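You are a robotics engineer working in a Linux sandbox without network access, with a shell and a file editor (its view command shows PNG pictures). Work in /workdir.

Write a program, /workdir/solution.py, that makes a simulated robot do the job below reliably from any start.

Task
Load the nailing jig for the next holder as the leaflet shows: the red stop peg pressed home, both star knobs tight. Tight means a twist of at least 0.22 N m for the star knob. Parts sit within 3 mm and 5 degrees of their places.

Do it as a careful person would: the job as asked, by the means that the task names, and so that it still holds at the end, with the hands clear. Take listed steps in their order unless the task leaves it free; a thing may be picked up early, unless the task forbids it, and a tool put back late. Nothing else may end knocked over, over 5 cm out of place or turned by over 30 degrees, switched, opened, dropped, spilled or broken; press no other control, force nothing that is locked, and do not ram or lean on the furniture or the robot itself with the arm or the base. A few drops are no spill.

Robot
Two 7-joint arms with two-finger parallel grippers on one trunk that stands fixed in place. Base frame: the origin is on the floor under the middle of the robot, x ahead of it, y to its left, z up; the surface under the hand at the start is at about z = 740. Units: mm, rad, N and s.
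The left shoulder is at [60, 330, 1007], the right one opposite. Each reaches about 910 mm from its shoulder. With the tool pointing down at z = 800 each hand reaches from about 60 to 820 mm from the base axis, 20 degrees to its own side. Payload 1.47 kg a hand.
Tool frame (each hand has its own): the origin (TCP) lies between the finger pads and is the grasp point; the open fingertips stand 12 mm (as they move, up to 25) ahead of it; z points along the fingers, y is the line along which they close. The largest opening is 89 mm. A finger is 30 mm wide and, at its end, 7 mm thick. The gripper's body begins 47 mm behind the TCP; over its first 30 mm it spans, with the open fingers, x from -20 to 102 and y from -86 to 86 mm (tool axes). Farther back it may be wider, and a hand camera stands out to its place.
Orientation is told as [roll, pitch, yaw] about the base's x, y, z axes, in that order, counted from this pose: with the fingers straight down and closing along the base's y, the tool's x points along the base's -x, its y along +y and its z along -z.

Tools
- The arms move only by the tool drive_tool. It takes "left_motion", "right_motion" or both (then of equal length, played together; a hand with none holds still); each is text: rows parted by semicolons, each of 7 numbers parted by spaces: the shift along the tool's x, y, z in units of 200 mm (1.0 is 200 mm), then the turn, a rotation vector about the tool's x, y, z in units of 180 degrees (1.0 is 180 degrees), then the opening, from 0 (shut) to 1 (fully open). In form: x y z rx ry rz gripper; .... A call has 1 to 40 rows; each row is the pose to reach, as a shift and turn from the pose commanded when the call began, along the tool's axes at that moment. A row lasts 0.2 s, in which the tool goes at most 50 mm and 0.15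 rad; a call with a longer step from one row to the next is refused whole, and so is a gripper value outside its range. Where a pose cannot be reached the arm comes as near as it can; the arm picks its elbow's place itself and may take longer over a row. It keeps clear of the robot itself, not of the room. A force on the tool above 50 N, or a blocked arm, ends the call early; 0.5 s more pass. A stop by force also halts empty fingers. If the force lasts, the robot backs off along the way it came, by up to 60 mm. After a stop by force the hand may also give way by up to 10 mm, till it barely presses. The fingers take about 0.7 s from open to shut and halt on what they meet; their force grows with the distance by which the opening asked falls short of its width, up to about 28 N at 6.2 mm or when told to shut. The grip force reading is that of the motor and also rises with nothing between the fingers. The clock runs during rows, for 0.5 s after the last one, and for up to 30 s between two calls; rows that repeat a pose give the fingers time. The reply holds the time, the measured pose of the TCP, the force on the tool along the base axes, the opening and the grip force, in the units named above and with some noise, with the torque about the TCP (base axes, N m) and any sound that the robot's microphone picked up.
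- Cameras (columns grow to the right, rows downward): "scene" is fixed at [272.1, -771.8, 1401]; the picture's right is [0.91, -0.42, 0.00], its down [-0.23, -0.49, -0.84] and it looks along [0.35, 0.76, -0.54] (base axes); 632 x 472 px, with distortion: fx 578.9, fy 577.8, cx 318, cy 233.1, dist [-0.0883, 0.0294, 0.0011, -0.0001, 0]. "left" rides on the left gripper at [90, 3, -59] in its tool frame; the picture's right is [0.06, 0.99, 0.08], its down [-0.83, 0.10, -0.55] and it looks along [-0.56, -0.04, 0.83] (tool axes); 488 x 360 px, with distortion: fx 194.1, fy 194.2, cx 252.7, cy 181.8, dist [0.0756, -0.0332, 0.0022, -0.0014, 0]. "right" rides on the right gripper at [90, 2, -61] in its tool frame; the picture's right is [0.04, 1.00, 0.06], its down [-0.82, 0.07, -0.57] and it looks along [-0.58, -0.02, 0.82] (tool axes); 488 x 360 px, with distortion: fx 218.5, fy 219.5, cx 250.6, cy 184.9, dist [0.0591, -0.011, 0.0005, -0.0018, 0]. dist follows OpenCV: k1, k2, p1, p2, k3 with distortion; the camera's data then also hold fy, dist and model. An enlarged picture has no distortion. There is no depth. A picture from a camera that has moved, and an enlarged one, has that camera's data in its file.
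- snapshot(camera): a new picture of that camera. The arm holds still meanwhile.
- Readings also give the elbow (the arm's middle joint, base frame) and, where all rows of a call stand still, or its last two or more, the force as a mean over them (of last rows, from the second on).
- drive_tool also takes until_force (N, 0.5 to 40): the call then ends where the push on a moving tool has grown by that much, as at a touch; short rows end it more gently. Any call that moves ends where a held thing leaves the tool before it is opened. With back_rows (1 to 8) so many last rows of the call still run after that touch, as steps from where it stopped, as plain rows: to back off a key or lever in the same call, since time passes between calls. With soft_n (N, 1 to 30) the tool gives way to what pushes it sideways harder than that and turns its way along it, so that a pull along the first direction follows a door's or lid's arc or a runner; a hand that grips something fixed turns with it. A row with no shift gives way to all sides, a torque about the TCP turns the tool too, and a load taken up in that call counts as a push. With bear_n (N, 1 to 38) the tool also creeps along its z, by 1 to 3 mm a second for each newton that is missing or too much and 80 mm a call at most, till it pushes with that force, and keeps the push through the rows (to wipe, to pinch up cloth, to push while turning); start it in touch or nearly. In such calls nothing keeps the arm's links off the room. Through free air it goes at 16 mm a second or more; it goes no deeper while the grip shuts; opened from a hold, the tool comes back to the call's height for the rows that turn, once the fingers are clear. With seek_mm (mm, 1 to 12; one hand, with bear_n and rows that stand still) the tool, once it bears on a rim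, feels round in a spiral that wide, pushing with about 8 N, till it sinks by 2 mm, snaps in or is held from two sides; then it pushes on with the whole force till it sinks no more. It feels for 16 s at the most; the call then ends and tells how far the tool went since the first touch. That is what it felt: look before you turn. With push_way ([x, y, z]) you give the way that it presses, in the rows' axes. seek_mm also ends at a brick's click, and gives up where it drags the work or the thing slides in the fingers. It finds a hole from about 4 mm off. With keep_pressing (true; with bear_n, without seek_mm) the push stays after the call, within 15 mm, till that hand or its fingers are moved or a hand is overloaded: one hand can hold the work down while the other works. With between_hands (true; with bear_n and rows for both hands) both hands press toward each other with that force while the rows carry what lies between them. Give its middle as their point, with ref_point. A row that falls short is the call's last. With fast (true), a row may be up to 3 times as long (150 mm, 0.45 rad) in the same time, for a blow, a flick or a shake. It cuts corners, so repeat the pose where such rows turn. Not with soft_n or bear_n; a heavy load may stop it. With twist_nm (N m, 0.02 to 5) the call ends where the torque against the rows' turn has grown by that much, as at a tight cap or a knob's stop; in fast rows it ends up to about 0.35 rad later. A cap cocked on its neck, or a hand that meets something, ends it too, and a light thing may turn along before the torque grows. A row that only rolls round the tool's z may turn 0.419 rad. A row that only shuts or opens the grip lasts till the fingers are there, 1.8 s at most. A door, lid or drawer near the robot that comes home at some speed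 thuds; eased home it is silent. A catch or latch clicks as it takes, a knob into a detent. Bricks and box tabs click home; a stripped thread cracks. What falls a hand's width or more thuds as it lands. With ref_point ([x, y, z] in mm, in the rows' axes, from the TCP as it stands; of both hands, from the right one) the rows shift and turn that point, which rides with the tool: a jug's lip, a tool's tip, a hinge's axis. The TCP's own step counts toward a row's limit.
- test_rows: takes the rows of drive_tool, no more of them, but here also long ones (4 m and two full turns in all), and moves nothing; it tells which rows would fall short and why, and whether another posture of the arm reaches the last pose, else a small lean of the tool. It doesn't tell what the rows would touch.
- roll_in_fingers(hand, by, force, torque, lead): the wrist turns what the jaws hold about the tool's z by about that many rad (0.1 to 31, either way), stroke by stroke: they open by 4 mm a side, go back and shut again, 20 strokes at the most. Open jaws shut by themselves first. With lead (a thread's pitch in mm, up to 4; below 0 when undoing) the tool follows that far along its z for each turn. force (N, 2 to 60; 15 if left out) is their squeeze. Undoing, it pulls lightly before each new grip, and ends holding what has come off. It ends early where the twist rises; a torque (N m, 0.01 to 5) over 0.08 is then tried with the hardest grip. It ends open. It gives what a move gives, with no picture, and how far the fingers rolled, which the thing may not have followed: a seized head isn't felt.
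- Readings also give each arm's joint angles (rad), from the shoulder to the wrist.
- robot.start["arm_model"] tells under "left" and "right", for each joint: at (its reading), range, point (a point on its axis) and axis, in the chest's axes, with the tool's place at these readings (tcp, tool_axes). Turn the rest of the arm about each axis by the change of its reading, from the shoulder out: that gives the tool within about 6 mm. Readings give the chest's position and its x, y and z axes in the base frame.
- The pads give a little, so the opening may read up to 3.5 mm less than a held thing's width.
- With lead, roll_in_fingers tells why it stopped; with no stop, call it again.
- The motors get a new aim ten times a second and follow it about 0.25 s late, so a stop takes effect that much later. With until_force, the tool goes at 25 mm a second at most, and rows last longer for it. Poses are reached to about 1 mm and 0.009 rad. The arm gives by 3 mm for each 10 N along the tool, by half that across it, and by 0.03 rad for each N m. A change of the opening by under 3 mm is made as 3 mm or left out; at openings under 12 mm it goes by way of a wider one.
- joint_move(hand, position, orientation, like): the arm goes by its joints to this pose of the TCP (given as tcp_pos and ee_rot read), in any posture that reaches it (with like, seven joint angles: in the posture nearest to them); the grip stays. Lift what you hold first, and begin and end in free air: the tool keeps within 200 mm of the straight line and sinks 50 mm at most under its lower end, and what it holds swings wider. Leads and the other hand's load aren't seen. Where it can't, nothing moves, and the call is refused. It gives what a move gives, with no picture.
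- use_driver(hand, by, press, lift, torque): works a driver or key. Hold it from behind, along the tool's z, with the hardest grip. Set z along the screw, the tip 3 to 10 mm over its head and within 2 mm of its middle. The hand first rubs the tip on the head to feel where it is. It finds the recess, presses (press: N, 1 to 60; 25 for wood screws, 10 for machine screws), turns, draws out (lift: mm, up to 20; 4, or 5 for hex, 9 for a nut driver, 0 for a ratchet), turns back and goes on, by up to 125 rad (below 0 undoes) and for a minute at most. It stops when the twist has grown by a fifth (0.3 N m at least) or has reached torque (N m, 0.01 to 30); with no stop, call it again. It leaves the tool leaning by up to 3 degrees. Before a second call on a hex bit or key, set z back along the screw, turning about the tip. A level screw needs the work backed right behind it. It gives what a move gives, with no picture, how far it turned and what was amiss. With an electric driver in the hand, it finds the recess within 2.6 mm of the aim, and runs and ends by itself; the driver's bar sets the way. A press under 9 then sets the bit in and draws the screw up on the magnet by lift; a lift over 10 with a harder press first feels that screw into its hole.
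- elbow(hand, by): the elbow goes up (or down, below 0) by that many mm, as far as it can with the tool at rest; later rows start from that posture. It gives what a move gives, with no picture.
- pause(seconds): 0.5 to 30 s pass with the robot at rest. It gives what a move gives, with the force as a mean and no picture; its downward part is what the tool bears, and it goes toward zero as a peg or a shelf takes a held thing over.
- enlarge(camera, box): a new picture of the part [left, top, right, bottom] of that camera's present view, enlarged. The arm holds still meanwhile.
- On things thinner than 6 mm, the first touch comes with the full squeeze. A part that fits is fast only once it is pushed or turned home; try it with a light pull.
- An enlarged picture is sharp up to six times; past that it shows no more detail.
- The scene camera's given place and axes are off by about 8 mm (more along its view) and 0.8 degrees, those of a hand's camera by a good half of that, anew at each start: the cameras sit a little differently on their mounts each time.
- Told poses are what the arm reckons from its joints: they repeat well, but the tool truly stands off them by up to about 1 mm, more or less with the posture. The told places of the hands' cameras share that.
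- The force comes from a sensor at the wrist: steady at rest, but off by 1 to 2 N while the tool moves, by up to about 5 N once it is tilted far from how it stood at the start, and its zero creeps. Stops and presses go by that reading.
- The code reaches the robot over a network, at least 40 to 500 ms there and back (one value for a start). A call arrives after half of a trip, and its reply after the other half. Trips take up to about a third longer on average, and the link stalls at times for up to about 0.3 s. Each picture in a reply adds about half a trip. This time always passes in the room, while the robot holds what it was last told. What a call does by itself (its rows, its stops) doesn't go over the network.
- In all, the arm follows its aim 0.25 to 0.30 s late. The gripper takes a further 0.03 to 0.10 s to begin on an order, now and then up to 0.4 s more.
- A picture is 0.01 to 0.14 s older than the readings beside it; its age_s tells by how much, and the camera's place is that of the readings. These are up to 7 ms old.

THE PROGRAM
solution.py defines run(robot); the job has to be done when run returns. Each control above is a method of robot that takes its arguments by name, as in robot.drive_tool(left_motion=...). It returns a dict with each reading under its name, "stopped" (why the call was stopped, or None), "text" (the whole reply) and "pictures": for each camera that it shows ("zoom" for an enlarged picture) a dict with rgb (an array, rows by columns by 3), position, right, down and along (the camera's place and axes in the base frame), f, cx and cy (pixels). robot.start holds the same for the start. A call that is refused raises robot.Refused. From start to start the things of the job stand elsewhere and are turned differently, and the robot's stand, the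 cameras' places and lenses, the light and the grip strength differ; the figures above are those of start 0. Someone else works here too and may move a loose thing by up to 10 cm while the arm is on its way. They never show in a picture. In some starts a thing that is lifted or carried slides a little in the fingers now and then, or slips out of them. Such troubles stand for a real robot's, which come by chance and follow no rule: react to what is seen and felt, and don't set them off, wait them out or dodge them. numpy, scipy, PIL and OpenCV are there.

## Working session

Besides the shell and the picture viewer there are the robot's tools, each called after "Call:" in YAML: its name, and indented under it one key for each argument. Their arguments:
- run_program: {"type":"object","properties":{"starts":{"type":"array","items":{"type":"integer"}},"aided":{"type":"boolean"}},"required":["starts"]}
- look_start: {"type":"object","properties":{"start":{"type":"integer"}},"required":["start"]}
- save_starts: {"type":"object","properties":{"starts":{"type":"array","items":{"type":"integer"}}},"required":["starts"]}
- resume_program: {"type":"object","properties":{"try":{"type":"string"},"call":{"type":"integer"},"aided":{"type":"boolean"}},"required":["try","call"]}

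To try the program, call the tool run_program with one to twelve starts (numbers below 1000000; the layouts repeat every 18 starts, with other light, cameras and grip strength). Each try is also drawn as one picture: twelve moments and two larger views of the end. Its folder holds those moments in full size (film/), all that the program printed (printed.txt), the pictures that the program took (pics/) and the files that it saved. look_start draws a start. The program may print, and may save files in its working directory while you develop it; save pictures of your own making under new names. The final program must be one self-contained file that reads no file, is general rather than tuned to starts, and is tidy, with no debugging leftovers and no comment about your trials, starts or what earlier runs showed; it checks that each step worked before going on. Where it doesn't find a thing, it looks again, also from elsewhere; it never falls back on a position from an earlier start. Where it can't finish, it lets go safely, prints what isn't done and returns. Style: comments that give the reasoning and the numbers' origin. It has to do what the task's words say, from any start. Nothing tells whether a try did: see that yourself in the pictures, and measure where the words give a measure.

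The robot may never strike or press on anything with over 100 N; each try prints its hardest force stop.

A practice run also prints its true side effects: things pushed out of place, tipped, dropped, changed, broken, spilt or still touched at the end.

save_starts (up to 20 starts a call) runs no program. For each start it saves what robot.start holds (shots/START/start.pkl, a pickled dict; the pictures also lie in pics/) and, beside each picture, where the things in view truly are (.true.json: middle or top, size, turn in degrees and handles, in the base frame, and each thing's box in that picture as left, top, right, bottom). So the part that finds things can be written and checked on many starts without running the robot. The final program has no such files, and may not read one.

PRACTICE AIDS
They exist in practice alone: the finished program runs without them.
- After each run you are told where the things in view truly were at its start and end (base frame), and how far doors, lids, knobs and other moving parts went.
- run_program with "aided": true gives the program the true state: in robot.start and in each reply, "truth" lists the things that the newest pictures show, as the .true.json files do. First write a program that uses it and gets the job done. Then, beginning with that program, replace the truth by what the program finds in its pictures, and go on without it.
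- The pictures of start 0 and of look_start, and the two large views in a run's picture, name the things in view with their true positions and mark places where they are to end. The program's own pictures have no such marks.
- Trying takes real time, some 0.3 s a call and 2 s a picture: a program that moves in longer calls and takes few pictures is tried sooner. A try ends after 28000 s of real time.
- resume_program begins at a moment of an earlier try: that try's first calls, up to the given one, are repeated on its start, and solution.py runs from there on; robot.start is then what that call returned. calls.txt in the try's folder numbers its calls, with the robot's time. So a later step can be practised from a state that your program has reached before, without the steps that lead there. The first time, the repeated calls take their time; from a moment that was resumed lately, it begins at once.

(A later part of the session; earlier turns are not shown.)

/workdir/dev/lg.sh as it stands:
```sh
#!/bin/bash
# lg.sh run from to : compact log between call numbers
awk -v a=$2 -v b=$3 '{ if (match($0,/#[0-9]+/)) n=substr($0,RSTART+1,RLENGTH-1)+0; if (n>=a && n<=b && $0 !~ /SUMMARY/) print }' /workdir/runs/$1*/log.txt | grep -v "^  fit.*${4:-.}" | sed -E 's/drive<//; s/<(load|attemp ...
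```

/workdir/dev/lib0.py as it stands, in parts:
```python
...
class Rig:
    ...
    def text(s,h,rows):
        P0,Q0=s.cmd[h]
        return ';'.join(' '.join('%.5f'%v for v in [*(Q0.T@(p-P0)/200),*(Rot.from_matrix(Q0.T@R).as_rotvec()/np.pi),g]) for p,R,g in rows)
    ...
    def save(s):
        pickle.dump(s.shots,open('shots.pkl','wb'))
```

```bash
cd /workdir/dev; for s in 94 95 97 99 105 101 100 104; do echo "== $s"; grep SUMMARY /workdir/runs/044_start$s/log.txt | cut -c1-900; done; ls /workdir/runs/044_start94
```

```text
== 94
== SUMMARY steps 3 DROP side | #101 SLIP at [678. 236. 920.] | #101 Could not seat the far side slat: it has slipped out of the fingers. | #122 Could not seat the far side slat: no hand can get at it as it lies. | #157 Could not seat the far side slat: no hand can get at it as it lies. | #172 Could not seat the far side slat: no hand can get at it as it lies. | #207 Could not seat the far side slat: as it was held it could not be seated. | #266 Could not seat the near side slat: no hand can get at it as it lies. | #288 Could not seat the near side slat: no hand can get at it as it lies. | #310 Could not seat the near side slat: no hand can get at it as it lies. | #332 Could not seat the near side slat: no hand can get at it as it lies. | #354 Could not seat the near side slat: no hand can get at it as it lies. | #376 Could not seat the near side slat: no hand can get at it as it lies. | 
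== 95
== SUMMARY steps 3 DROP side | #101 SLIP at [701. 243. 920.] | #101 Could not seat the far side slat: it has slipped out of the fingers. | DROP side | #197 SLIP at [614. 233. 917.] | #197 Could not seat the near side slat: it has slipped out of the fingers. | #228 Could not seat the near side slat: no hand can get at it as it lies. | #251 Could not seat the near side slat: no hand can get at it as it lies. | #275 Could not seat the near side slat: no hand can get at it as it lies. | #313 Could not seat the near side slat: no hand can get at it as it lies. | #337 Could not seat the near side slat: no hand can get at it as it lies. | #362 Could not seat the near side slat: no hand can get at it as it lies. | #386 Could not seat the near side slat: no hand can get at it as it lies. | #411 Could not seat the near side slat: no hand can get at it as it lies. | #435 Could not seat the near sid
== 97
== SUMMARY steps 3 DROP side | #101 SLIP at [564. 251. 922.] | #101 Could not seat the far side slat: it has slipped out of the fingers. | #170 Could not seat the near side slat: no hand can get at it as it lies. | #192 Could not seat the near side slat: no hand can get at it as it lies. | #214 Could not seat the near side slat: no hand can get at it as it lies. | #236 Could not seat the near side slat: no hand can get at it as it lies. | #258 Could not seat the near side slat: no hand can get at it as it lies. | #331 Could not seat the near side slat: no hand can get at it as it lies. | #402 Could not seat the near side slat: no hand can get at it as it lies. | #435 Could not seat the near side slat: no hand can get at it as it lies. | #456 Could not seat the near side slat: no hand can get at it as it lies. | #478 Could not seat the near side slat: no hand can get at it as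 it lies. | #
== 99
== SUMMARY steps 3 DROP side | #101 SLIP at [654. 184. 921.] | #101 Could not seat the far side slat: it has slipped out of the fingers. | #586 Could not seat the far side slat: it is not to be found. | #1094 Could not seat the far side slat: it is not to be found. | #1190 Could not seat the far side slat: no hand can get at it as it lies. | #1283 Could not seat the near side slat: no hand can get at it as it lies. | #1305 Could not seat the near side slat: no hand can get at it as it lies. | #1327 Could not seat the near side slat: no hand can get at it as it lies. | #1349 Could not seat the near side slat: no hand can get at it as it lies. | #1371 Could not seat the near side slat: no hand can get at it as it lies. | #1393 Could not seat the near side slat: no hand can get at it as it lies. | #1415 Could not seat the near side slat: no hand can get at it as it lies. | #1437 Could not s
== 105
== SUMMARY steps 3 #99 SLIP at [682. 250. 930.] | #99 Could not seat the far side slat: it has slipped out of the fingers. | #173 Could not seat the near side slat: no hand can get at it as it lies. | #195 Could not seat the near side slat: no hand can get at it as it lies. | #218 Could not seat the near side slat: no hand can get at it as it lies. | #269 Could not seat the near side slat: it is no longer where it was. | #288 Could not seat the near side slat: it is no longer where it was. | #391 Could not seat the near side slat: no hand can get at it as it lies. | #414 Could not seat the near side slat: no hand can get at it as it lies. | #437 Could not seat the near side slat: no hand can get at it as it lies. | #459 Could not seat the near side slat: no hand can get at it as it lies. | #481 Could not seat the near side slat: no hand can get at it as it lies.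 | #504 Could not seat the
== 101
== SUMMARY steps 5 DROP side | #101 SLIP at [522. 281. 913.] | #101 Could not seat the far side slat: it has slipped out of the fingers. | DROP side | #188 SLIP at [518. 275. 919.] | #188 Could not seat the near side slat: it has slipped out of the fingers. | DROP face | #313 SLIP at [539. 226. 944.] | #313 Could not seat the face slat: it has slipped out of the fingers. | #352 LEANT | #352 Could not seat the face slat: the fingers met something. | #354 LEANT | #355 LEANT | #356 LEANT | #357 LEANT | #358 LEANT | #359 LEANT || core 0.63/0.6/0.1; core 0.63/0.7/0.3; far si 0.71/0.8/0.3; far si 0.80/0.9/0.6; core 0.63/0.5/0.3; near s 0.71/0.7/0.1; near s 0.77/0.6/0.5; far si 0.79/0.9/0.6; core 0.59/0.6/0.5; face s 0.70/0.2/0.5
== 100
== SUMMARY steps 5 DROP side | #101 SLIP at [572. 292. 914.] | #101 Could not seat the far side slat: it has slipped out of the fingers. | #122 Could not seat the far side slat: no hand can get at it as it lies. | #139 Could not seat the far side slat: no hand can get at it as it lies. | #220 Could not seat the far side slat: no hand can get at it as it lies. | #236 Could not seat the far side slat: no hand can get at it as it lies. | DROP side | #570 SLIP at [594. 283. 900.] | #570 Could not seat the near side slat: it has slipped out of the fingers. | DROP face | #672 SLIP at [639. 369. 948.] | #672 Could not seat the face slat: it has slipped out of the fingers. || core 0.61/0.8/0.4; core 0.64/0.6/0.5; far si 0.69/0.8/0.4; far si 0.78/1.2/0.6; core 0.62/0.5/0.3; near s 0.72/0.5/0.2; near s 0.74/0.5/0.6; far si 0.76/1.2/0.5; core 0.60/0.6/0.7; face s 0.60/0.8/0.4
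== 104
== SUMMARY steps 5 DROP side | #102 SLIP at [656. 332. 922.] | #102 Could not seat the far side slat: it has slipped out of the fingers. | #165 Could not seat the near side slat: no hand can get at it as it lies. | #187 Could not seat the near side slat: no hand can get at it as it lies. | #208 Could not seat the near side slat: no hand can get at it as it lies. | DROP side | #238 SLIP at [723. 352. 884.] | #238 Could not seat the near side slat: it has slipped out of the fingers. | DROP face | #341 SLIP at [613. 282. 956.] | #341 Could not seat the face slat: it has slipped out of the fingers. || core 0.61/0.8/0.2; core 0.66/0.6/0.3; far si 0.64/0.8/0.6; far si 0.82/1.1/0.6; core 0.67/0.5/0.2; near s 0.58/0.9/0.2; near s 0.78/0.9/0.6; far si 0.81/1.1/0.5; core 0.65/0.5/0.6; face s 0.62/0.7/0.7
calls.txt
ck0_2.pkl
ck1_51.pkl
ck2_103.pkl
ck2_124.pkl
ck2_159.pkl
ck2_174.pkl
ck2_209.pkl
ck2_82.pkl
ck3_257.pkl
ck3_268.pkl
ck3_290.pkl
ck3_312.pkl
ck3_334.pkl
ck3_356.pkl
ck3_378.pkl
ck3_399.pkl
ck3_420.pkl
ck3_441.pkl
ck3_462.pkl
ck3_483.pkl
ckE_505.pkl
dump
film
film.png
log.txt
ov
pics
printed.txt
solution.py
```

```bash
cd /workdir/dev; W=170 ./lg.sh 044_start94 85 150 | grep -v "go<scour"
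```

```text
 #85 t184 l swing<travel<pick<_dpick [683. 244.6 891.1] yaw -95.1 tilt 13.1 F [0.2 -0.7 0.] op 88.8 
 #86 t186 l open_to<pick<_dpick [683.1 244.7 891.2] yaw -95.1 tilt 13.1 F [0.1 -0.6 0.1] op 31.6 
 #87 t190 l go<size_up<pick [603.2 252.8 902.2] yaw -95.1 tilt 13.1 F [0.2 -0.4 -0.1] op 31.6 uf8 
 #89 t192 l go<size_up<pick [682.7 244.6 889.9] yaw -95.2 tilt 13.2 F [0.2 -0.7 0.] op 31.6 
 see #91 sight side 0.75 at [672.9 184.2 774.9] yaw -95.9 moved [1.15 1.49 1.11] [1.32 -0.03 0.04] 
 #92 t196 l go<take<pick [679.8 244.1 845.] yaw -95.6 tilt 12.9 F [0.3 -0.5 0.3] op 31.6 uf5 
 see #94 sight side 0.69 at [673.2 184.4 774.9] yaw -95.8 moved [-0.28 -0.06 -0.3] [0.43 0.06 0.24] 
 #95 t198 l go<take<pick [680.9 243.4 839.8] yaw -95.6 tilt 13.3 F [0.5 -0.7 0.3] op 31.6 uf5 
 #96 t202 l feel<take<pick [678.7 236.6 809.9] yaw -95.7 tilt 13.3 F [0.3 -0.5 0.3] op 31.6 uf5 
 #97 t203 l open_to<take<pick [678.7 236.7 810.2] yaw -95.7 tilt 13.3 F [0.2 -0.7 0.3] op 7.6 
 #98 t206 l go<pick<_dpick [678.4 237. 850.2] yaw -95.6 tilt 13.2 F [0.1 -0.4 -0.2] op 7.6 uf35 
 #99 t207 l go<_dpick<fetch [678.3 236.3 920.4] yaw -95.6 tilt 13.2 F [0.4 -0.5 -0.6] op 7.6 
 #100 t209 l open_to<_dpick<fetch [678.5 236.3 920.4] yaw -95.6 tilt 13.2 F [0.2 -0.6 -0.3] op 11.6 
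 #101 RAISED drive_tool None [678.5 236.3 920.4] it has slipped out of the fingers
Could not seat the far side slat: it has slipped out of the fingers.
 #102 t212 l recover<run [678.5 236.3 920.4] yaw -95.6 tilt 13.2 F [0.4 -0.4 0.] op 0.0 {'seconds': 1.5} 
 #103 t215 l go<recover [680.4 247.9 969.] yaw -95.6 tilt 13.2 F [0.2 -0.4 0.] op 0.0 uf10 
== step 2 seat the far side slat call #103 cpu 102
 #104 t221 l swing<travel<visit<scour [659.1 179.9 949.6] yaw 16.7 tilt 0.0 F [0.4 -0.3 0.3] op 0.0 
 see #114 scour side 0.56 at [694.4 192.2 781.7] yaw -99.1 moved [694.39 192.16 781.66] [32.85 -30.41 -96.39] 
 see #116 is_there side 0.63 at [694.1 192.2 781.9] yaw -99.3 moved [-0.01 0.25 0.21] [-7.5 60.53 169.24] 
 #117 t241 l swing<travel<park<visit [450.5 250. 1070.2] yaw -45.2 tilt 28.1 F [0.1 -0.5 -0.3] op 0.0 
 #118 t248 r swing<travel<visit<review [656.1 -67.7 939.9] yaw -10.0 tilt 0.2 F [0.5 0.1 0.1] op 45.6 
 see #122 examine core 0.70 at [677.2 -67.2 757.8] yaw -96.5 moved [0.02 -0.02 -0.02] [-0.06 0.05 0.02] 
 GAUGE #122 examine core r 0.70 jig [-0.1 0.42 0.26] [-0.04 -0.06 0.] body [677.2 -67.2 757.8]
 EXAMINE #122 core (array([-0.25, 0.49, 0.02]), '0.2')
 WAY straight None cpu 0.7
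 WAY straight None cpu 0.6
 WAY roundabout None cpu 0.6
 WAY roundabout None cpu 1.8
Could not seat the far side slat: no hand can get at it as it lies.
 #123 t259 l recover<run [450.2 249.9 1070.1] yaw -45.3 tilt 28.1 F [-0.1 -0.6 -0.2] op 0.0 {'seconds': 1.5} 
 #124 t262 r go<recover [656.2 -67.5 989.1] yaw -10.1 tilt 0.2 F [0.4 0.3 0.4] op 45.2 uf10 
== step 2 seat the far side slat call #124 cpu 115
 #125 t269 r swing<travel<park<visit [450. -250.1 1069.8] yaw 45.0 tilt 27.9 F [0.7 2. 0.3] op 45.2 
 #126 t270 l swing<travel<visit<survey [480.4 269.9 1059.9] yaw -25.1 tilt 0.0 F [0.3 -0.4 0.2] op 0.0 
 see #128 sight rack 0.28 at [659.5 186.2 738.1] yaw -95.9 moved [-0.74 -0.73 -1.26] [0.16 -0.17 -0.09] 
 see #129 sight rack 0.42 at [687. 183.4 739.6] yaw -95.9 moved [-0.64 -0.36 -0.06] [-1.35 -0.07 -0.2] 
 see #130 sight rack 0.66 at [674.4 184.8 738.5] yaw -95.9 moved [-0.69 0.45 -0.65] [-0.11 -0.12 -0.1] 
 see #132 find_racked face 0.60 at [630.1 190.2 787.1] yaw 84.1 moved [1.02 -0.46 0.4] [-0.27 0.01 -0.02] 
 #133 t277 l swing<travel<park<visit [449.5 250.1 1069.9] yaw -45.0 tilt 27.9 F [-0.2 -0.6 -0.3] op 0.0 
 #134 t279 r swing<travel<visit<survey [479.6 -269.6 1060.6] yaw 24.9 tilt 0.2 F [0.3 0.5 0.5] op 45.6 
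 see #136 sight rack 0.21 at [795.4 58.8 741.4] yaw -36.6 moved [-1.52 5.9 1.67] [0.04 0.03 -0.28] 
 see #137 sight rack 0.17 at [801.8 67.5 739.6] yaw -36.6 moved [-1.48 -0.2 -0.01] [-0. -0.04 -0.3] 
 see #138 sight rack 0.29 at [374.1 49.3 739.8] yaw -96.6 moved [-0.39 -0.08 0.01] [-0.03 -0. 0.09] 
 #139 t283 r swing<travel<park<visit [450.1 -249.8 1069.5] yaw 44.8 tilt 27.9 F [0.7 2.4 0.1] op 45.2 
 #140 t290 l swing<travel<visit<scour [704.3 176.3 949.5] yaw 17.4 tilt 0.2 F [0.4 -0.7 0.1] op 0.0 
 see #150 scour side 0.71 at [719.1 176.2 774.5] yaw 84.2 moved [719.1 176.16 774.46] [76.79 73.17 57.62] 
```

```bash
cd /workdir/dev; for s in 94 95 97 99 105; do ls /workdir/runs/044_start$s/ov | grep is_there | tail -1; done; python - <<'E'
import glob
from PIL import Image, ImageDraw
ims=[]
for s in (94,95,97,99,105):
    fs=sorted(glob.glob(f'/workdir/runs/044_start{s}/ov/*is_there*'),key=lambda f:int(f.split('/')[-1].split('_')[0]))
    i=Image.open(fs[-1]); ImageDraw.Draw(i).text((3,3),str(s),fill=(255,255,0)); ims.append(i)
o=Image.new('RGB',(1952,360*5))
for k,i in enumerate(ims): o.paste(i,(0,360*k))
o.save('a.png')
E
```

```text
496_is_there_side_83.jpg
485_is_there_side_74.jpg
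577_is_there_side_94.jpg
979_is_there_side_128.jpg
519_is_there_side_84.jpg
```

View /workdir/dev/a.png

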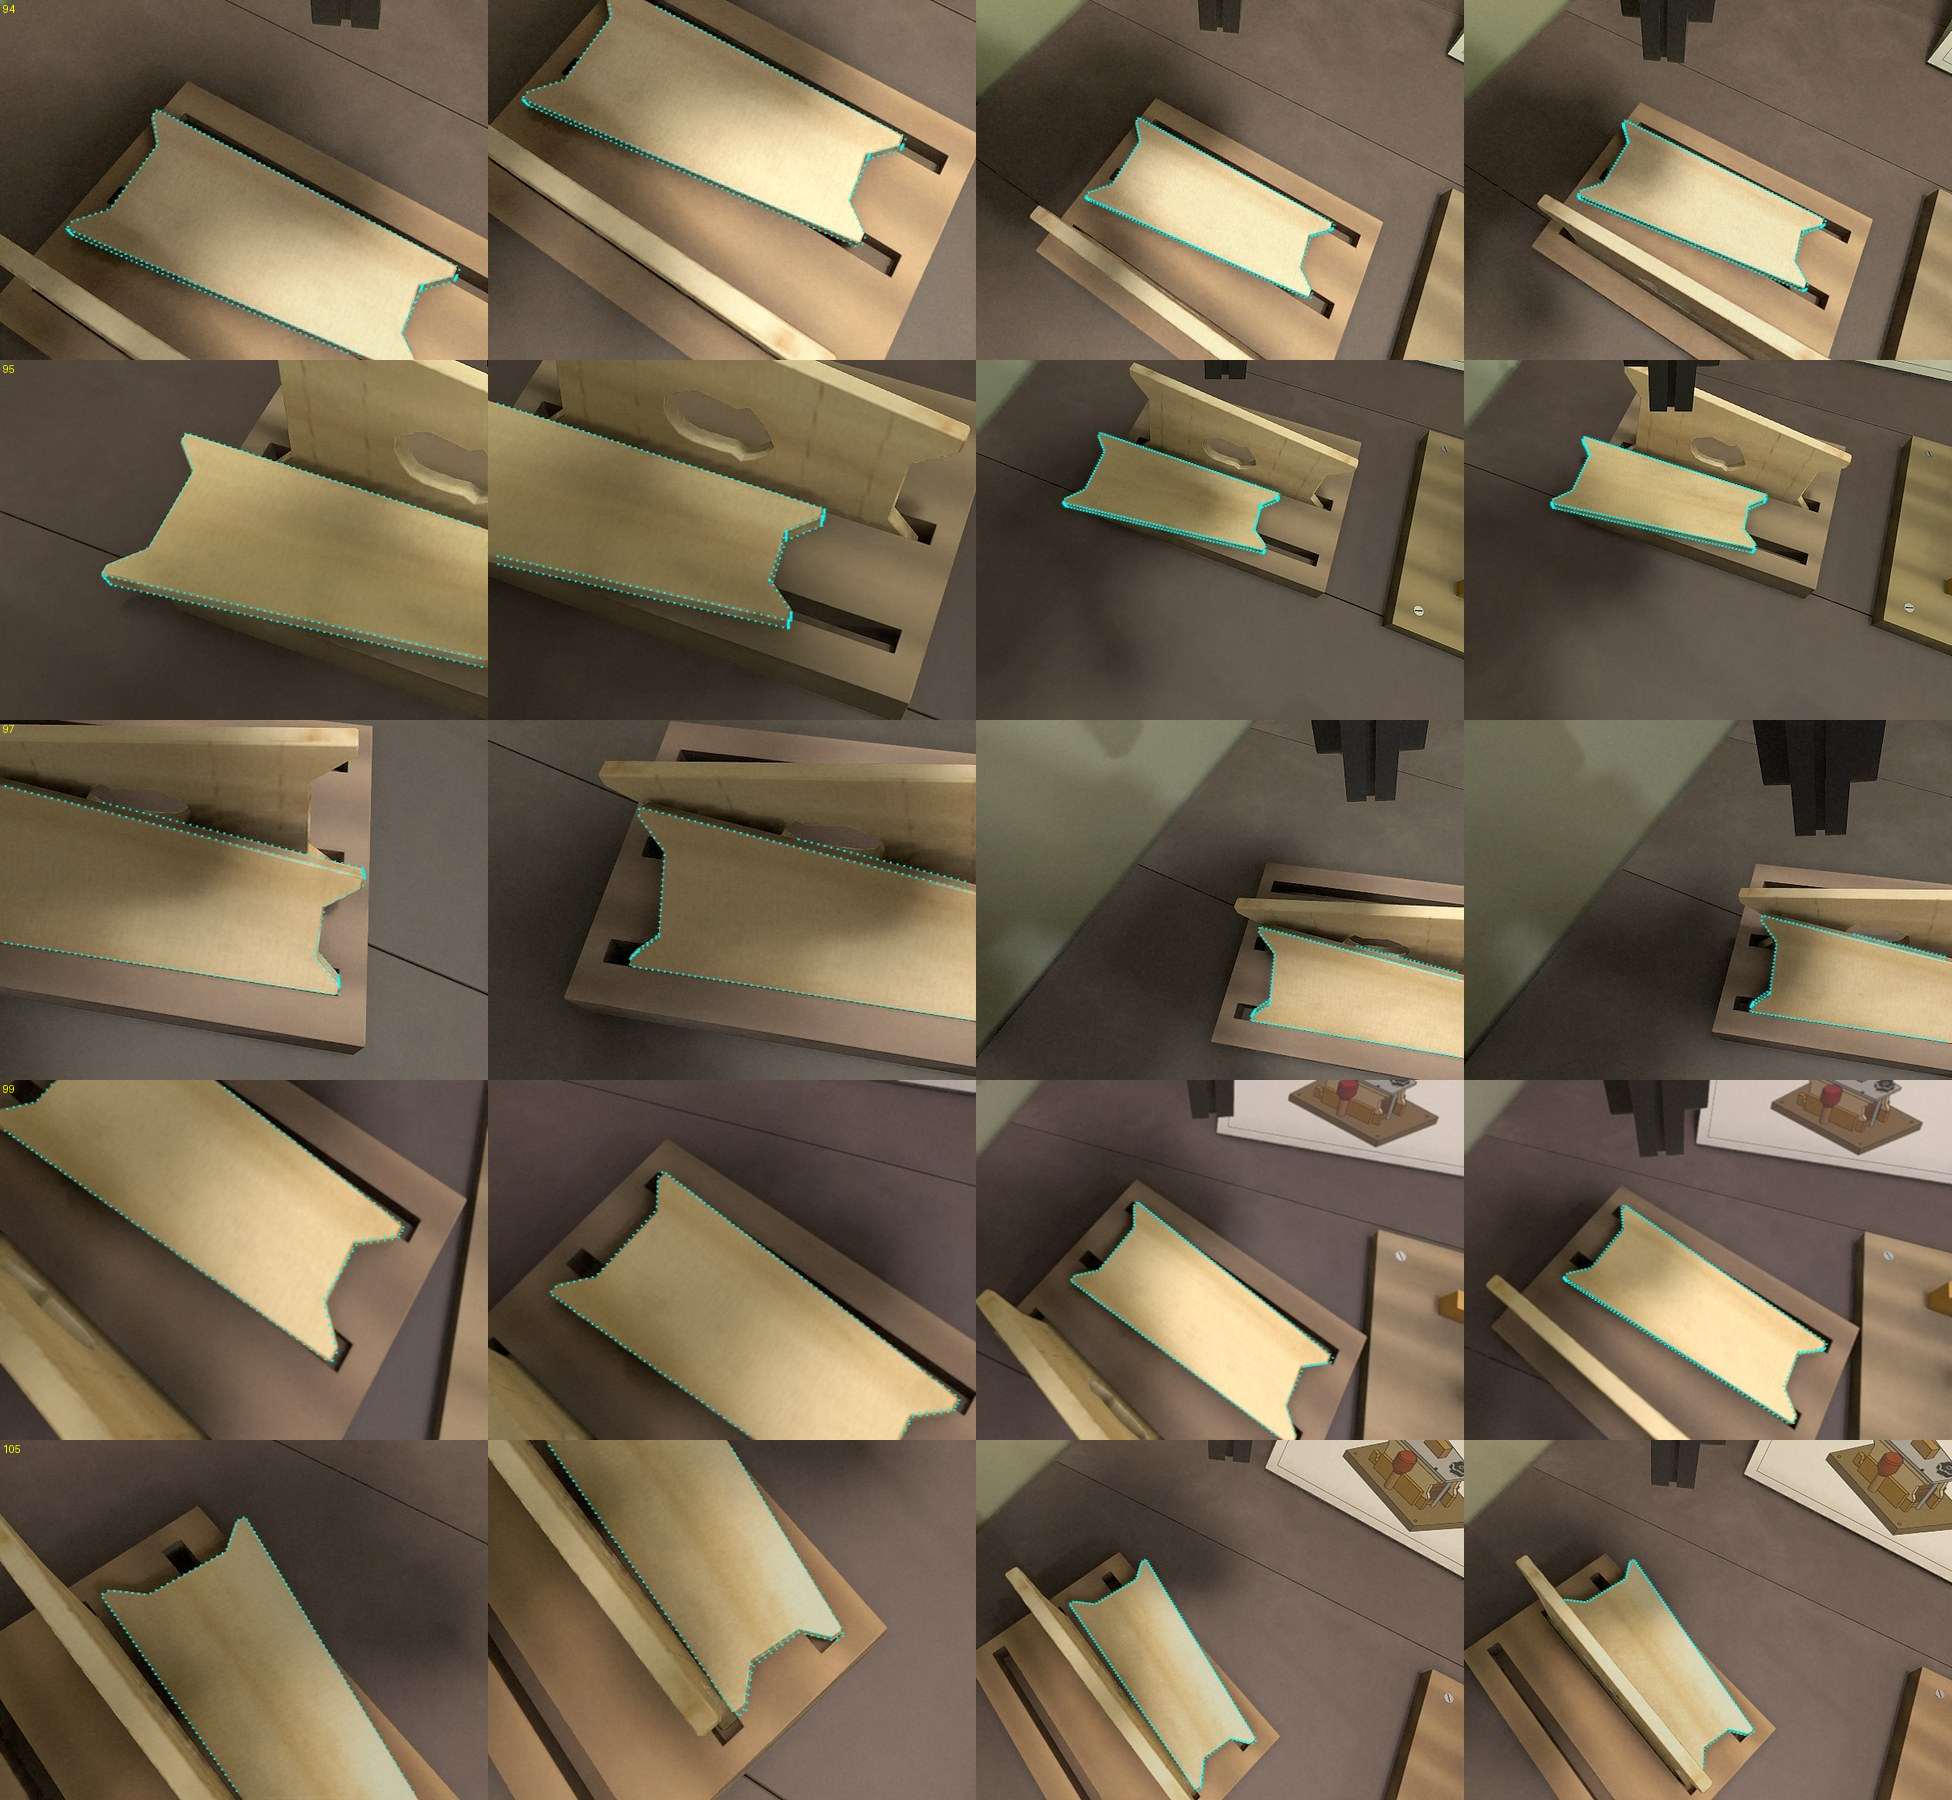

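```bash
cd /workdir/dev; W=260 ./lg.sh 044_start101 313 375 | grep -v "go<scour"; cat /workdir/runs/044_start101/printed.txt | cut -c1-600
```

```text
 #313 RAISED drive_tool None [538.7 225.8 943.5] it has slipped out of the fingers
Could not seat the face slat: it has slipped out of the fingers.
 #314 t538 l recover<run [538.7 225.8 943.5] yaw -118.5 tilt 1.0 F [-0.2 0.3 0.2] op 0.0 {'seconds': 1.5} 
 #315 t540 l go<recover [538.3 225.7 993.1] yaw -118.5 tilt 1.0 F [-0.5 0.2 0.2] op 0.0 uf10 
== step 4 seat the face slat call #315 cpu 130
 #316 t546 l swing<travel<visit<scour [547.1 250.3 946.3] yaw 21.6 tilt 0.2 F [-0.2 0.1 0.2] op 0.0 
 see #326 scour face 0.72 at [471.4 253.8 754.8] yaw 57.5 moved [471.43 253.77 754.76] [-19.71 -12.11 56.5] 
 see #328 is_there face 0.60 at [470.8 253. 756.4] yaw 57.4 moved [0.98 -0.15 1.59] [3.18 -36.64 175.9] 
 #329 t562 l swing<travel<park<visit [449.6 250.6 1069.7] yaw -45.1 tilt 27.7 F [0. 0.3 0.2] op 0.0 
 #330 t568 r swing<travel<visit<review [640.7 -14. 935.8] yaw -9.9 tilt 0.1 F [0.2 -0.3 0.] op 23.2 
 see #334 examine side 0.77 at [626.2 -12.7 795.6] yaw -87.4 moved [0.56 -0.21 -0.11] [0.38 -0.07 -0.08] 
 GAUGE #334 examine side r 0.77 jig [-0.31 0.27 -0.47] [-0.09 0.08 -0.15] body [626.2 -12.7 795.6]
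 EXAMINE #334 near side slat (array([0.17, 0.26, -0.48]), '0.5')
 see #338 examine side 0.79 at [696.7 -15.4 795.6] yaw -96.5 moved [-0.04 -0.08 -0.06] [0.02 -0.09 0.08] 
 GAUGE #338 examine side r 0.79 jig [-0.33 0.22 -0.53] [-0.08 0.12 -0.15] body [696.7 -15.4 795.6]
 EXAMINE #338 far side slat (array([0.42, 0.36, -0.7]), '0.6')
 see #342 examine core 0.59 at [661.2 -13.2 753.2] yaw -92.0 moved [-0.12 0.16 -0.09] [-0.45 -0.05 -0.33] 
 GAUGE #342 examine core r 0.59 jig [-0.28 0.25 -0.56] [-0.05 0.09 -0.14] body [661.2 -13.2 753.2]
 EXAMINE #342 core (array([-0.55, 0.31, 0.08]), '0.5')
 WAY straight ('left', 'cost 1.2', 'w 78.5 op 88.8', 'tips', array([10., 0., -2.]), 'tilt 24 yaw 57') cpu 0.2
 #343 t583 r swing<travel<park<pick [449.9 -249.8 1070.] yaw 44.9 tilt 27.8 F [-0.4 -1. 0.2] op 23.2 
 #344 t589 l swing<travel<pick<_dpick [459.3 269.5 896.8] yaw 57.6 tilt 23.7 F [0.1 0.2 0.4] op 0.0 
 #345 t590 l open_to<pick<_dpick [459.2 269.5 896.6] yaw 57.5 tilt 23.7 F [0. 0.2 0.3] op 88.8 
 see #347 sight face 0.77 at [470.5 252.4 758.5] yaw 57.4 moved [0.07 1.12 -1.34] [-1.3 0.21 0.13] 
 #348 t595 l go<take<pick [458.7 270.2 805.1] yaw 57.4 tilt 24.5 F [-0.2 0.5 0.4] op 88.8 uf5 
 see #350 sight face 0.68 at [470.2 252.7 757.4] yaw 57.3 moved [0.04 0.87 -0.84] [-0.36 -0.08 -0.09] 
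 #351 t596 l go<take<pick [458. 270.7 805.1] yaw 57.5 tilt 24.5 F [-0.1 0.3 0.4] op 88.8 uf5 left hand out of reach, approached as far as the arm can: row 1 (row 1: joint 7 at its end (1 is at the shoulder); short by 8.0 mm and 0.017 rad)
 #352 t602 l feel<take<pick [463.6 257.6 792.1] yaw 57.1 tilt 24.6 F [0.1 0.5 0.4] op 88.8 uf5 the left forearm leant on something, up to 62 N | hardest press of base, trunk or arm so far: 61 N | stops so far: 1 | r9 the arm was blocked (forearm on something o
Could not seat the face slat: the fingers met something.
 #353 t604 l recover<run [463.8 257.4 792.1] yaw 57.0 tilt 24.6 F [0.1 0.4 0.3] op 88.8 {'seconds': 1.5} hardest press of base, trunk or arm so far: 61 N | stops so far: 1
 #354 t606 l go<recover [450.3 262.3 820.7] yaw 56.9 tilt 24.5 F [0. 0.2 0.3] op 88.8 uf10 the left upper arm leant on something, up to 24 N | hardest press of base, trunk or arm so far: 61 N | stops so far: 2 | r5 the arm was blocked (upper arm on something o
== step 4 seat the face slat call #354 cpu 141
 #355 t608 l go<travel<visit [448.5 260. 820.1] yaw 56.4 tilt 24.3 F [0.2 0. 0.4] op 88.8 the left upper arm leant on something, up to 56 N | hardest press of base, trunk or arm so far: 61 N | stops so far: 3 | r2 the arm was blocked (upper arm on something ou
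 #356 t609 l go<travel<visit [447.8 257.5 819.7] yaw 55.8 tilt 24.1 F [-0.1 0.2 0.1] op 88.8 the left upper arm leant on something, up to 57 N | hardest press of base, trunk or arm so far: 61 N | stops so far: 4 | r2 the arm was blocked (upper arm on something
 #357 t611 l go<travel<visit [447.3 252.5 819.7] yaw 55.3 tilt 23.9 F [0.1 -0.1 0.4] op 88.8 the left upper arm leant on something, up to 60 N | hardest press of base, trunk or arm so far: 61 N | stops so far: 5 | r2 the arm was blocked (upper arm on something
 #358 t612 l go<travel<visit [447. 252.7 818.8] yaw 55.2 tilt 23.8 F [-0.2 0.6 0.1] op 88.8 the left upper arm leant on something, up to 49 N | hardest press of base, trunk or arm so far: 61 N | stops so far: 6 | r2 the arm was blocked (upper arm on something 
 #359 t615 l swing<travel<visit<scour [456.1 247.8 1157.4] yaw 19.4 tilt 0.3 F [-0.3 -0.1 -0.1] op 88.8 the left upper arm leant on something, up to 30 N | hardest press of base, trunk or arm so far: 61 N | stops so far: 6
 see #369 scour face 0.82 at [470.7 252.1 758.4] yaw 57.5 moved [470.71 252.11 758.44] [-20.55 -13.69 56.22] 
 see #371 is_there face 0.69 at [471.2 251.8 757.9] yaw 57.5 moved [0.01 0.58 -0.58] [-3.42 34.75 -176.56] 
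 WAY straight ('left', 'cost 1.8', 'w 80.1 op 88.8', 'tips', array([0., 0., -2.]), 'tilt 22 yaw -122') cpu 0.3
 #372 t633 l swing<travel<pick<_dpick [454.5 259.9 902.5] yaw -122.5 tilt 22.6 F [0. -0.1 0.1] op 88.8 hardest press of base, trunk or arm so far: 61 N | stops so far: 6
 #373 t634 l open_to<pick<_dpick [454.6 259.8 902.6] yaw -122.5 tilt 22.6 F [-0.1 0. 0.2] op 88.8 hardest press of base, trunk or arm so far: 61 N | stops so far: 6
 see #375 sight face 0.61 at [471.3 251.8 756.9] yaw 57.3 moved [0.49 0.66 -2.2] [-0.18 0.83 0.09] 
steps 5 calls 401 cpu 156 | DROP side | #101 SLIP at [522. 281. 913.] | #101 Could not seat the far side slat: it has slipped out of the fingers. | DROP side | #188 SLIP at [518. 275. 919.] | #188 Could not seat the near side slat: it has slipped out of the fingers. | DROP face | #313 SLIP at [539. 226. 944.] | #313 Could not seat the face slat: it has slipped out of the fingers. | #352 LEANT | #352 Could not seat the face slat: the fingers met something. | #354 LEANT | #355 LEANT | #356 LEANT | #357 LEANT | #358 LEANT | #359 LEANT
```

```bash
cd /workdir/dev; W=170 ./lg.sh 044_start99 100 190 | grep -v "go<scour"; echo; W=170 ./lg.sh 044_start100 100 330 | grep -v "go<scour" | grep -E "see|Could|WAY|shove"
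```

```text
 #100 t198 l open_to<_dpick<fetch [654.4 183.9 921.3] yaw -112.2 tilt 13.0 F [0.1 0.1 -0.5] op 11.8 heard: thud
 #101 RAISED drive_tool None [654.4 183.9 921.3] it has slipped out of the fingers
Could not seat the far side slat: it has slipped out of the fingers.
 #102 t202 l recover<run [654.4 183.9 921.3] yaw -112.2 tilt 13.0 F [0.1 0.1 -0.5] op 0.0 {'seconds': 1.5} 
 #103 t205 l go<recover [659.1 194.4 969.8] yaw -112.2 tilt 13.0 F [0.1 0. -0.3] op 0.0 uf10 
== step 2 seat the far side slat call #103 cpu 33
 #104 t210 l swing<travel<visit<scour [637.2 175.4 954.3] yaw 16.0 tilt 0.2 F [-0.1 0.1 0.1] op 0.0 
 see #114 scour side 0.46 at [679.2 163.1 795.5] yaw -107.2 moved [679.17 163.07 795.5] [13.34 -31.44 -102.79] 
 see #116 is_there side 0.42 at [681.8 165. 792.7] yaw -107.9 moved [2.59 -2.04 -2.79] [13.19 43.38 173.75] 
 #117 t228 l swing<travel<visit<scour [585.3 202. 954.3] yaw 17.0 tilt 0.1 F [0.1 0.3 -0.3] op 0.0 
 see #127 scour side 0.46 at [645.7 122.8 781.] yaw -115.4 moved [645.67 122.78 781.02] [-81.29 130.32 -41.14] 
 see #129 is_there side 0.39 at [645.4 123. 781.6] yaw -115.1 moved [0.08 -0.33 -0.57] [4.22 54.25 171.36] 
 #130 t245 l swing<travel<visit<scour [712.3 202.8 953.5] yaw 19.3 tilt 0.1 F [-0.4 0.2 0.] op 0.0 
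 see #140 scour side 0.43 at [678.6 162.8 796.5] yaw -106.6 moved [678.62 162.76 796.51] [-100.63 132.71 -31.76] 
 see #142 is_there side 0.41 at [678.5 162.9 796.5] yaw -107.9 moved [0.05 -0.15 0.01] [12.24 -28.68 -176.28] 
 #143 t263 l swing<travel<visit<survey [539.3 120.5 1059.7] yaw 19.7 tilt 0.1 F [-0.1 0.1 -0.2] op 0.0 
 see #145 sight rack 0.27 at [672. 171.9 744.] yaw -112.4 moved [-0.9 0.67 -0.39] [-0.07 0.07 0.2] 
 see #146 sight rack 0.26 at [686.3 166.1 743.9] yaw -112.4 moved [-0.99 0.14 -0.45] [-0.15 0.11 0.08] 
 see #147 sight rack 0.46 at [652.1 179.8 744.9] yaw -112.5 moved [-0.76 0.4 0.02] [0.29 0.04 -0.12] 
 see #149 find_racked face 0.82 at [609.4 197.9 795.] yaw 67.5 moved [0.22 -0.4 -0.22] [0.6 -0.01 0.05] 
 #150 t274 l swing<travel<park<visit [450.1 250.9 1069.3] yaw -44.9 tilt 27.9 F [0.5 0.5 0.9] op 0.0 
 #151 t280 r swing<travel<visit<survey [539.8 -119.6 1059.9] yaw -19.8 tilt 0.1 F [-0.1 0. 0.1] op 45.9 
 see #153 sight rack 0.11 at [706.4 106.8 744.5] yaw -1.7 moved [1.08 0.16 0.13] [0.21 -0.15 0.35] 
 see #154 sight rack 0.07 at [803.5 113.8 744.5] yaw -24.8 moved [-0.34 -0.71 0.13] [-0.07 -0.1 0.09] 
 see #155 sight rack 0.09 at [798.4 103.2 744.7] yaw -24.1 moved [-0.11 0.05 0.15] [0.28 -0.29 -0.03] 
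 #156 t290 r swing<travel<park<visit [450. -250.5 1070.5] yaw 44.9 tilt 27.9 F [0.5 0. -0.4] op 45.9 
 #157 t296 l swing<travel<visit<scour [585.7 73.6 954.] yaw 4.8 tilt 0.1 F [-0.2 0.5 -0.2] op 0.0 
 see #167 scour side 0.35 at [677.3 160. 796.7] yaw 68.1 moved [677.28 159.97 796.67] [-31.69 -19.83 66.23] 
 see #169 is_there side 0.29 at [677.7 160.3 796.5] yaw 68.2 moved [-0.44 0.3 -0.18] [1.98 53.7 -171.71] 
 #170 t315 l swing<travel<visit<scour [678.1 86.4 954.4] yaw 9.0 tilt 0.2 F [-0.3 0. 0.] op 0.0 
 #181 t332 l swing<travel<visit<scour [456. 203.3 954.5] yaw 13.0 tilt 0.2 F [-0.2 0.1 0.] op 0.0 

Could not seat the far side slat: it has slipped out of the fingers.
 see #114 scour side 0.56 at [587.4 297.1 782.2] yaw -71.3 moved [587.43 297.09 782.18] [40.06 -25.17 -68.62] 
 see #116 is_there side 0.61 at [587.1 296.8 782.3] yaw -71.4 moved [-0.17 0.36 0.14] [4.31 -67.05 -166.95] 
 see #122 examine core 0.64 at [652.3 32.7 758.5] yaw -88.0 moved [0.2 0.11 -0.07] [0. -0. 0.07] 
 WAY straight None cpu 0.7
 WAY straight None cpu 0.1
 WAY roundabout None cpu 0.7
 WAY roundabout None cpu 1.8
Could not seat the far side slat: no hand can get at it as it lies.
 see #128 sight rack 0.18 at [601.5 314.9 742.7] yaw -73.5 moved [-5.08 6.73 1.58] [-0.51 -0.1 1.02] 
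 see #129 sight rack 0.30 at [631.7 322.4 741.] yaw -69.0 moved [-0.33 1. -0.21] [-0.2 -0. -0.] 
 see #130 sight rack 0.66 at [609.1 313.7 741.2] yaw -69.0 moved [-0.28 0.63 -0.23] [-0.25 0. 0.02] 
 see #132 find_racked side 0.48 at [608.3 313.8 774.8] yaw -69.9 moved [-0.24 -0.41 0.72] [1.1 -0.87 -0.13] 
 see #132 find_racked face 0.67 at [649.8 328.3 787.8] yaw -69.0 moved [1.15 -0.48 -0.28] [0.35 -0.05 -0.23] 
 WAY straight None cpu 0.1
 WAY straight None cpu 0.7
 WAY roundabout None cpu 1.6
 WAY roundabout None cpu 0.6
 #133 t238 l swing<travel<visit<shove [574.6 334.7 899.8] yaw -45.1 tilt 0.2 F [0.1 -0.5 -0.6] op 0.0 
 #134 t239 l open_to<shove<fetch [574.6 334.6 900.2] yaw -45.1 tilt 0.2 F [0.2 -0.5 -0.6] op 0.0 
 #135 t242 l go<shove<fetch [574.6 334.6 840.6] yaw -45.1 tilt 0.2 F [0.5 -0.6 -0.1] op 0.0 uf4 
 #136 t245 l feel<shove<fetch [574.8 334.9 822.3] yaw -45.1 tilt 0.1 F [-0.4 -0.8 -0.1] op 0.0 uf2 r15 TOUCH
 #137 t246 l go<shove<fetch [560.6 329.5 816.1] yaw -45.1 tilt 0.2 F [0.2 -0.4 -0.7] op 0.0 {'bear_n': 5, 'push_way': [-0.0019999986666669333, -0.0, 0.9999980000006667]} 
 #138 t248 l go<shove<fetch [546.6 325.3 809.1] yaw -45.2 tilt 0.2 F [0. -0.5 -0.3] op 0.0 {'bear_n': 5, 'push_way': [-0.0019999986666669333, -0.0019999946666709335, 0.99
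 #139 t250 l go<shove<fetch [546.3 325.1 870.] yaw -45.1 tilt 0.2 F [0.4 -0.4 -0.6] op 0.0 
Could not seat the far side slat: no hand can get at it as it lies.
 see #152 scour side 0.37 at [599.4 292.7 789.6] yaw 106.1 moved [599.4 292.73 789.56] [99.05 126.52 44.01] 
 see #154 is_there side 0.42 at [595.6 297.3 783.7] yaw 106.7 moved [-5.39 2.58 5.89] [-14.03 -48.35 172.36] 
 see #165 scour side 0.43 at [597.9 297.8 789.6] yaw 106.5 moved [597.94 297.8 789.6] [-12.95 -32.51 101.65] 
 see #167 is_there side 0.40 at [597.6 298. 789.2] yaw 107.2 moved [-0.33 -0.3 -0.38] [-14.81 44.01 -173.46] 
 see #178 scour side 0.40 at [599.2 298.4 788.4] yaw 105.2 moved [599.24 298.42 788.4] [99.82 126.95 39.59] 
 see #180 is_there side 0.41 at [598.9 298.2 788.] yaw 106.3 moved [0.12 0.33 0.37] [-12.46 -39.15 174.34] 
 see #183 sight rack 0.32 at [600.2 310.4 741.7] yaw -69.1 moved [-0.43 6.78 0.28] [0.07 -0.13 -0.14] 
 see #184 sight rack 0.28 at [586.4 305.1 741.8] yaw -69.0 moved [-0.43 1.13 0.44] [0.1 -0.41 -0.05] 
 see #185 sight rack 0.49 at [608.9 313.8 741.3] yaw -69.0 moved [-0.47 0.93 -0.09] [-0.22 0.06 0.05] 
 see #187 find_racked side 0.45 at [608.4 313.3 774.9] yaw -69.7 moved [0.32 -0.38 0.61] [0.98 -0.73 -0.2] 
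 see #187 find_racked face 0.81 at [649.5 328.2 787.9] yaw -69.1 moved [1.13 -0.38 -0.2] [0.08 -0.19 0.05] 
 see #191 sight rack 0.18 at [504.1 -375.4 741.2] yaw -178.0 moved [-0.42 -1.34 -0.07] [0. -0.6 0.13] 
 see #192 sight rack 0.20 at [420.5 -369.1 741.1] yaw -88.0 moved [0.13 0.73 0.01] [-0.03 0.01 -0.] 
 see #193 sight rack 0.14 at [504.6 -392.2 740.9] yaw -178.1 moved [-0.65 0.35 -0.1] [-0.02 -0.05 0.02] 
 see #205 scour side 0.35 at [556.5 335.6 780.6] yaw -74.8 moved [556.55 335.58 780.61] [-115.37 87.15 -34.67] 
 see #207 is_there side 0.41 at [565.7 311.7 780.7] yaw -73.2 moved [-25.5 2.31 -0.06] [1.16 63.05 167.83] 
 see #218 scour side 0.45 at [596.6 270.1 778.6] yaw -71.5 moved [596.64 270.11 778.62] [-112.53 82.57 -30.8] 
 see #220 is_there side 0.73 at [586.3 297.2 783.] yaw -71.7 moved [28.91 -1.79 -4.39] [-3.85 -67.15 -166.89] 
 WAY straight None cpu 0.7
 WAY straight None cpu 0.1
 WAY roundabout None cpu 0.8
 WAY roundabout None cpu 1.8
Could not seat the far side slat: no hand can get at it as it lies.
 see #225 sight rack 0.34 at [586. 305.4 741.5] yaw -68.9 moved [-0.82 0.29 0.21] [0.28 -0.23 -0.2] 
 see #226 sight rack 0.36 at [599.3 310.5 741.8] yaw -69.0 moved [-0.8 -0.28 0.3] [0.42 -0.24 -0.23] 
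 see #227 sight rack 0.63 at [608. 313.9 741.4] yaw -68.9 moved [-0.85 -0.41 -0.03] [-0.37 -0.26 -0.1] 
 see #229 find_racked side 0.45 at [607.5 313.8 775.1] yaw -69.6 moved [-0.1 -0.35 0.56] [1.55 -0.7 -0.15] 
 see #229 find_racked face 0.80 at [648.5 328.2 788.1] yaw -69.1 moved [1.28 -0.3 0.1] [-0.02 -0.1 -0.] 
 WAY straight None cpu 0.1
 WAY straight None cpu 0.8
 WAY roundabout None cpu 1.7
 WAY roundabout None cpu 0.7
 #230 t390 l swing<travel<visit<shove [573.9 334.7 900.1] yaw -45.2 tilt 0.3 F [0.2 0. -0.4] op 0.0 
 #231 t391 l open_to<shove<fetch [574.1 334.6 900.3] yaw -45.3 tilt 0.3 F [0.5 0.1 -0.5] op 0.0 
 #232 t394 l go<shove<fetch [574. 334.7 841.7] yaw -45.0 tilt 0.1 F [0. -0.5 -0.3] op 0.0 uf4 
 #233 t398 l feel<shove<fetch [574.1 334.8 822.5] yaw -45.0 tilt 0.1 F [-0.7 -0.5 0.] op 0.0 uf2 r16 TOUCH
 #234 t399 l go<shove<fetch [559.8 330.7 816.5] yaw -45.0 tilt 0.0 F [0.2 -0.3 0.] op 0.0 {'bear_n': 5, 'push_way': [-1.0842021724855044e-19, 0.0019999986666669333, 0.999
 #235 t401 l go<shove<fetch [545.7 325.5 809.2] yaw -45.1 tilt 0.1 F [0.3 -0.4 -0.2] op 0.0 {'bear_n': 5, 'push_way': [-0.0, -0.0, 0.9999999999999999]} 
 #236 t403 l go<shove<fetch [545.2 325.5 870.4] yaw -45.0 tilt 0.0 F [0.2 -0.4 -0.6] op 0.0 
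Could not seat the far side slat: no hand can get at it as it lies.
 see #249 scour side 0.38 at [598.2 298.3 789.1] yaw 105.7 moved [598.23 298.3 789.1] [-15.75 -33.92 100.47] 
 see #251 is_there side 0.44 at [595.6 300.2 783.1] yaw 106.7 moved [-2.44 -2.13 -5.99] [-14.1 48.55 -172.05] 
 see #262 scour side 0.40 at [596.2 305.8 788.3] yaw -67.4 moved [596.24 305.85 788.27] [26.96 -12.65 -66.97] 
 see #264 is_there side 0.42 at [595. 300.1 782.3] yaw -67.1 moved [-4.9 3.31 -5.96] [7.73 -43.06 -174.44] 
 see #266 is_there side 0.36 at [712.5 81.8 768.9] yaw -89.0 moved [10.19 0.97 -1.54] [-37.47 2.12 1.96] 
 see #279 is_there side 0.30 at [598.8 266.7 793.] yaw -66.3 moved [9.99 -7.22 -3.58] [9.34 32.43 176.63] 
 see #282 sight rack 0.28 at [600. 314.7 740.5] yaw -69.0 moved [5.24 0.17 -0.43] [-0.69 -0.02 0.] 
 see #283 sight rack 0.14 at [601.8 314.8 742.7] yaw -73.4 moved [-5.17 6.68 1.51] [-0.36 0.04 1.12] 
 see #284 sight rack 0.52 at [609.2 313.8 741.5] yaw -69.0 moved [-0.24 0.53 0.07] [-0.24 0.04 0.] 
 see #286 find_racked side 0.43 at [608.5 313.7 775.1] yaw -69.8 moved [-0.08 -0.37 0.65] [1.37 -0.84 -0.21] 
 see #286 find_racked face 0.67 at [649.8 328.2 788.1] yaw -69.0 moved [1.22 -0.42 -0.19] [0.28 -0.05 -0.23] 
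 see #290 sight rack 0.14 at [373.1 -140.7 741.3] yaw -88.0 moved [-0.98 1.05 0.29] [-0.28 0.19 -0.33] 
 see #291 sight rack 0.17 at [368.4 -117.8 739.3] yaw -88.4 moved [5.52 -2.36 -1.72] [0.22 -0. -0.16] 
 see #292 sight rack 0.20 at [502.4 -350.5 740.8] yaw -178.0 moved [-0.18 -1.42 -0.29] [0.02 0.08 0.25] 
```

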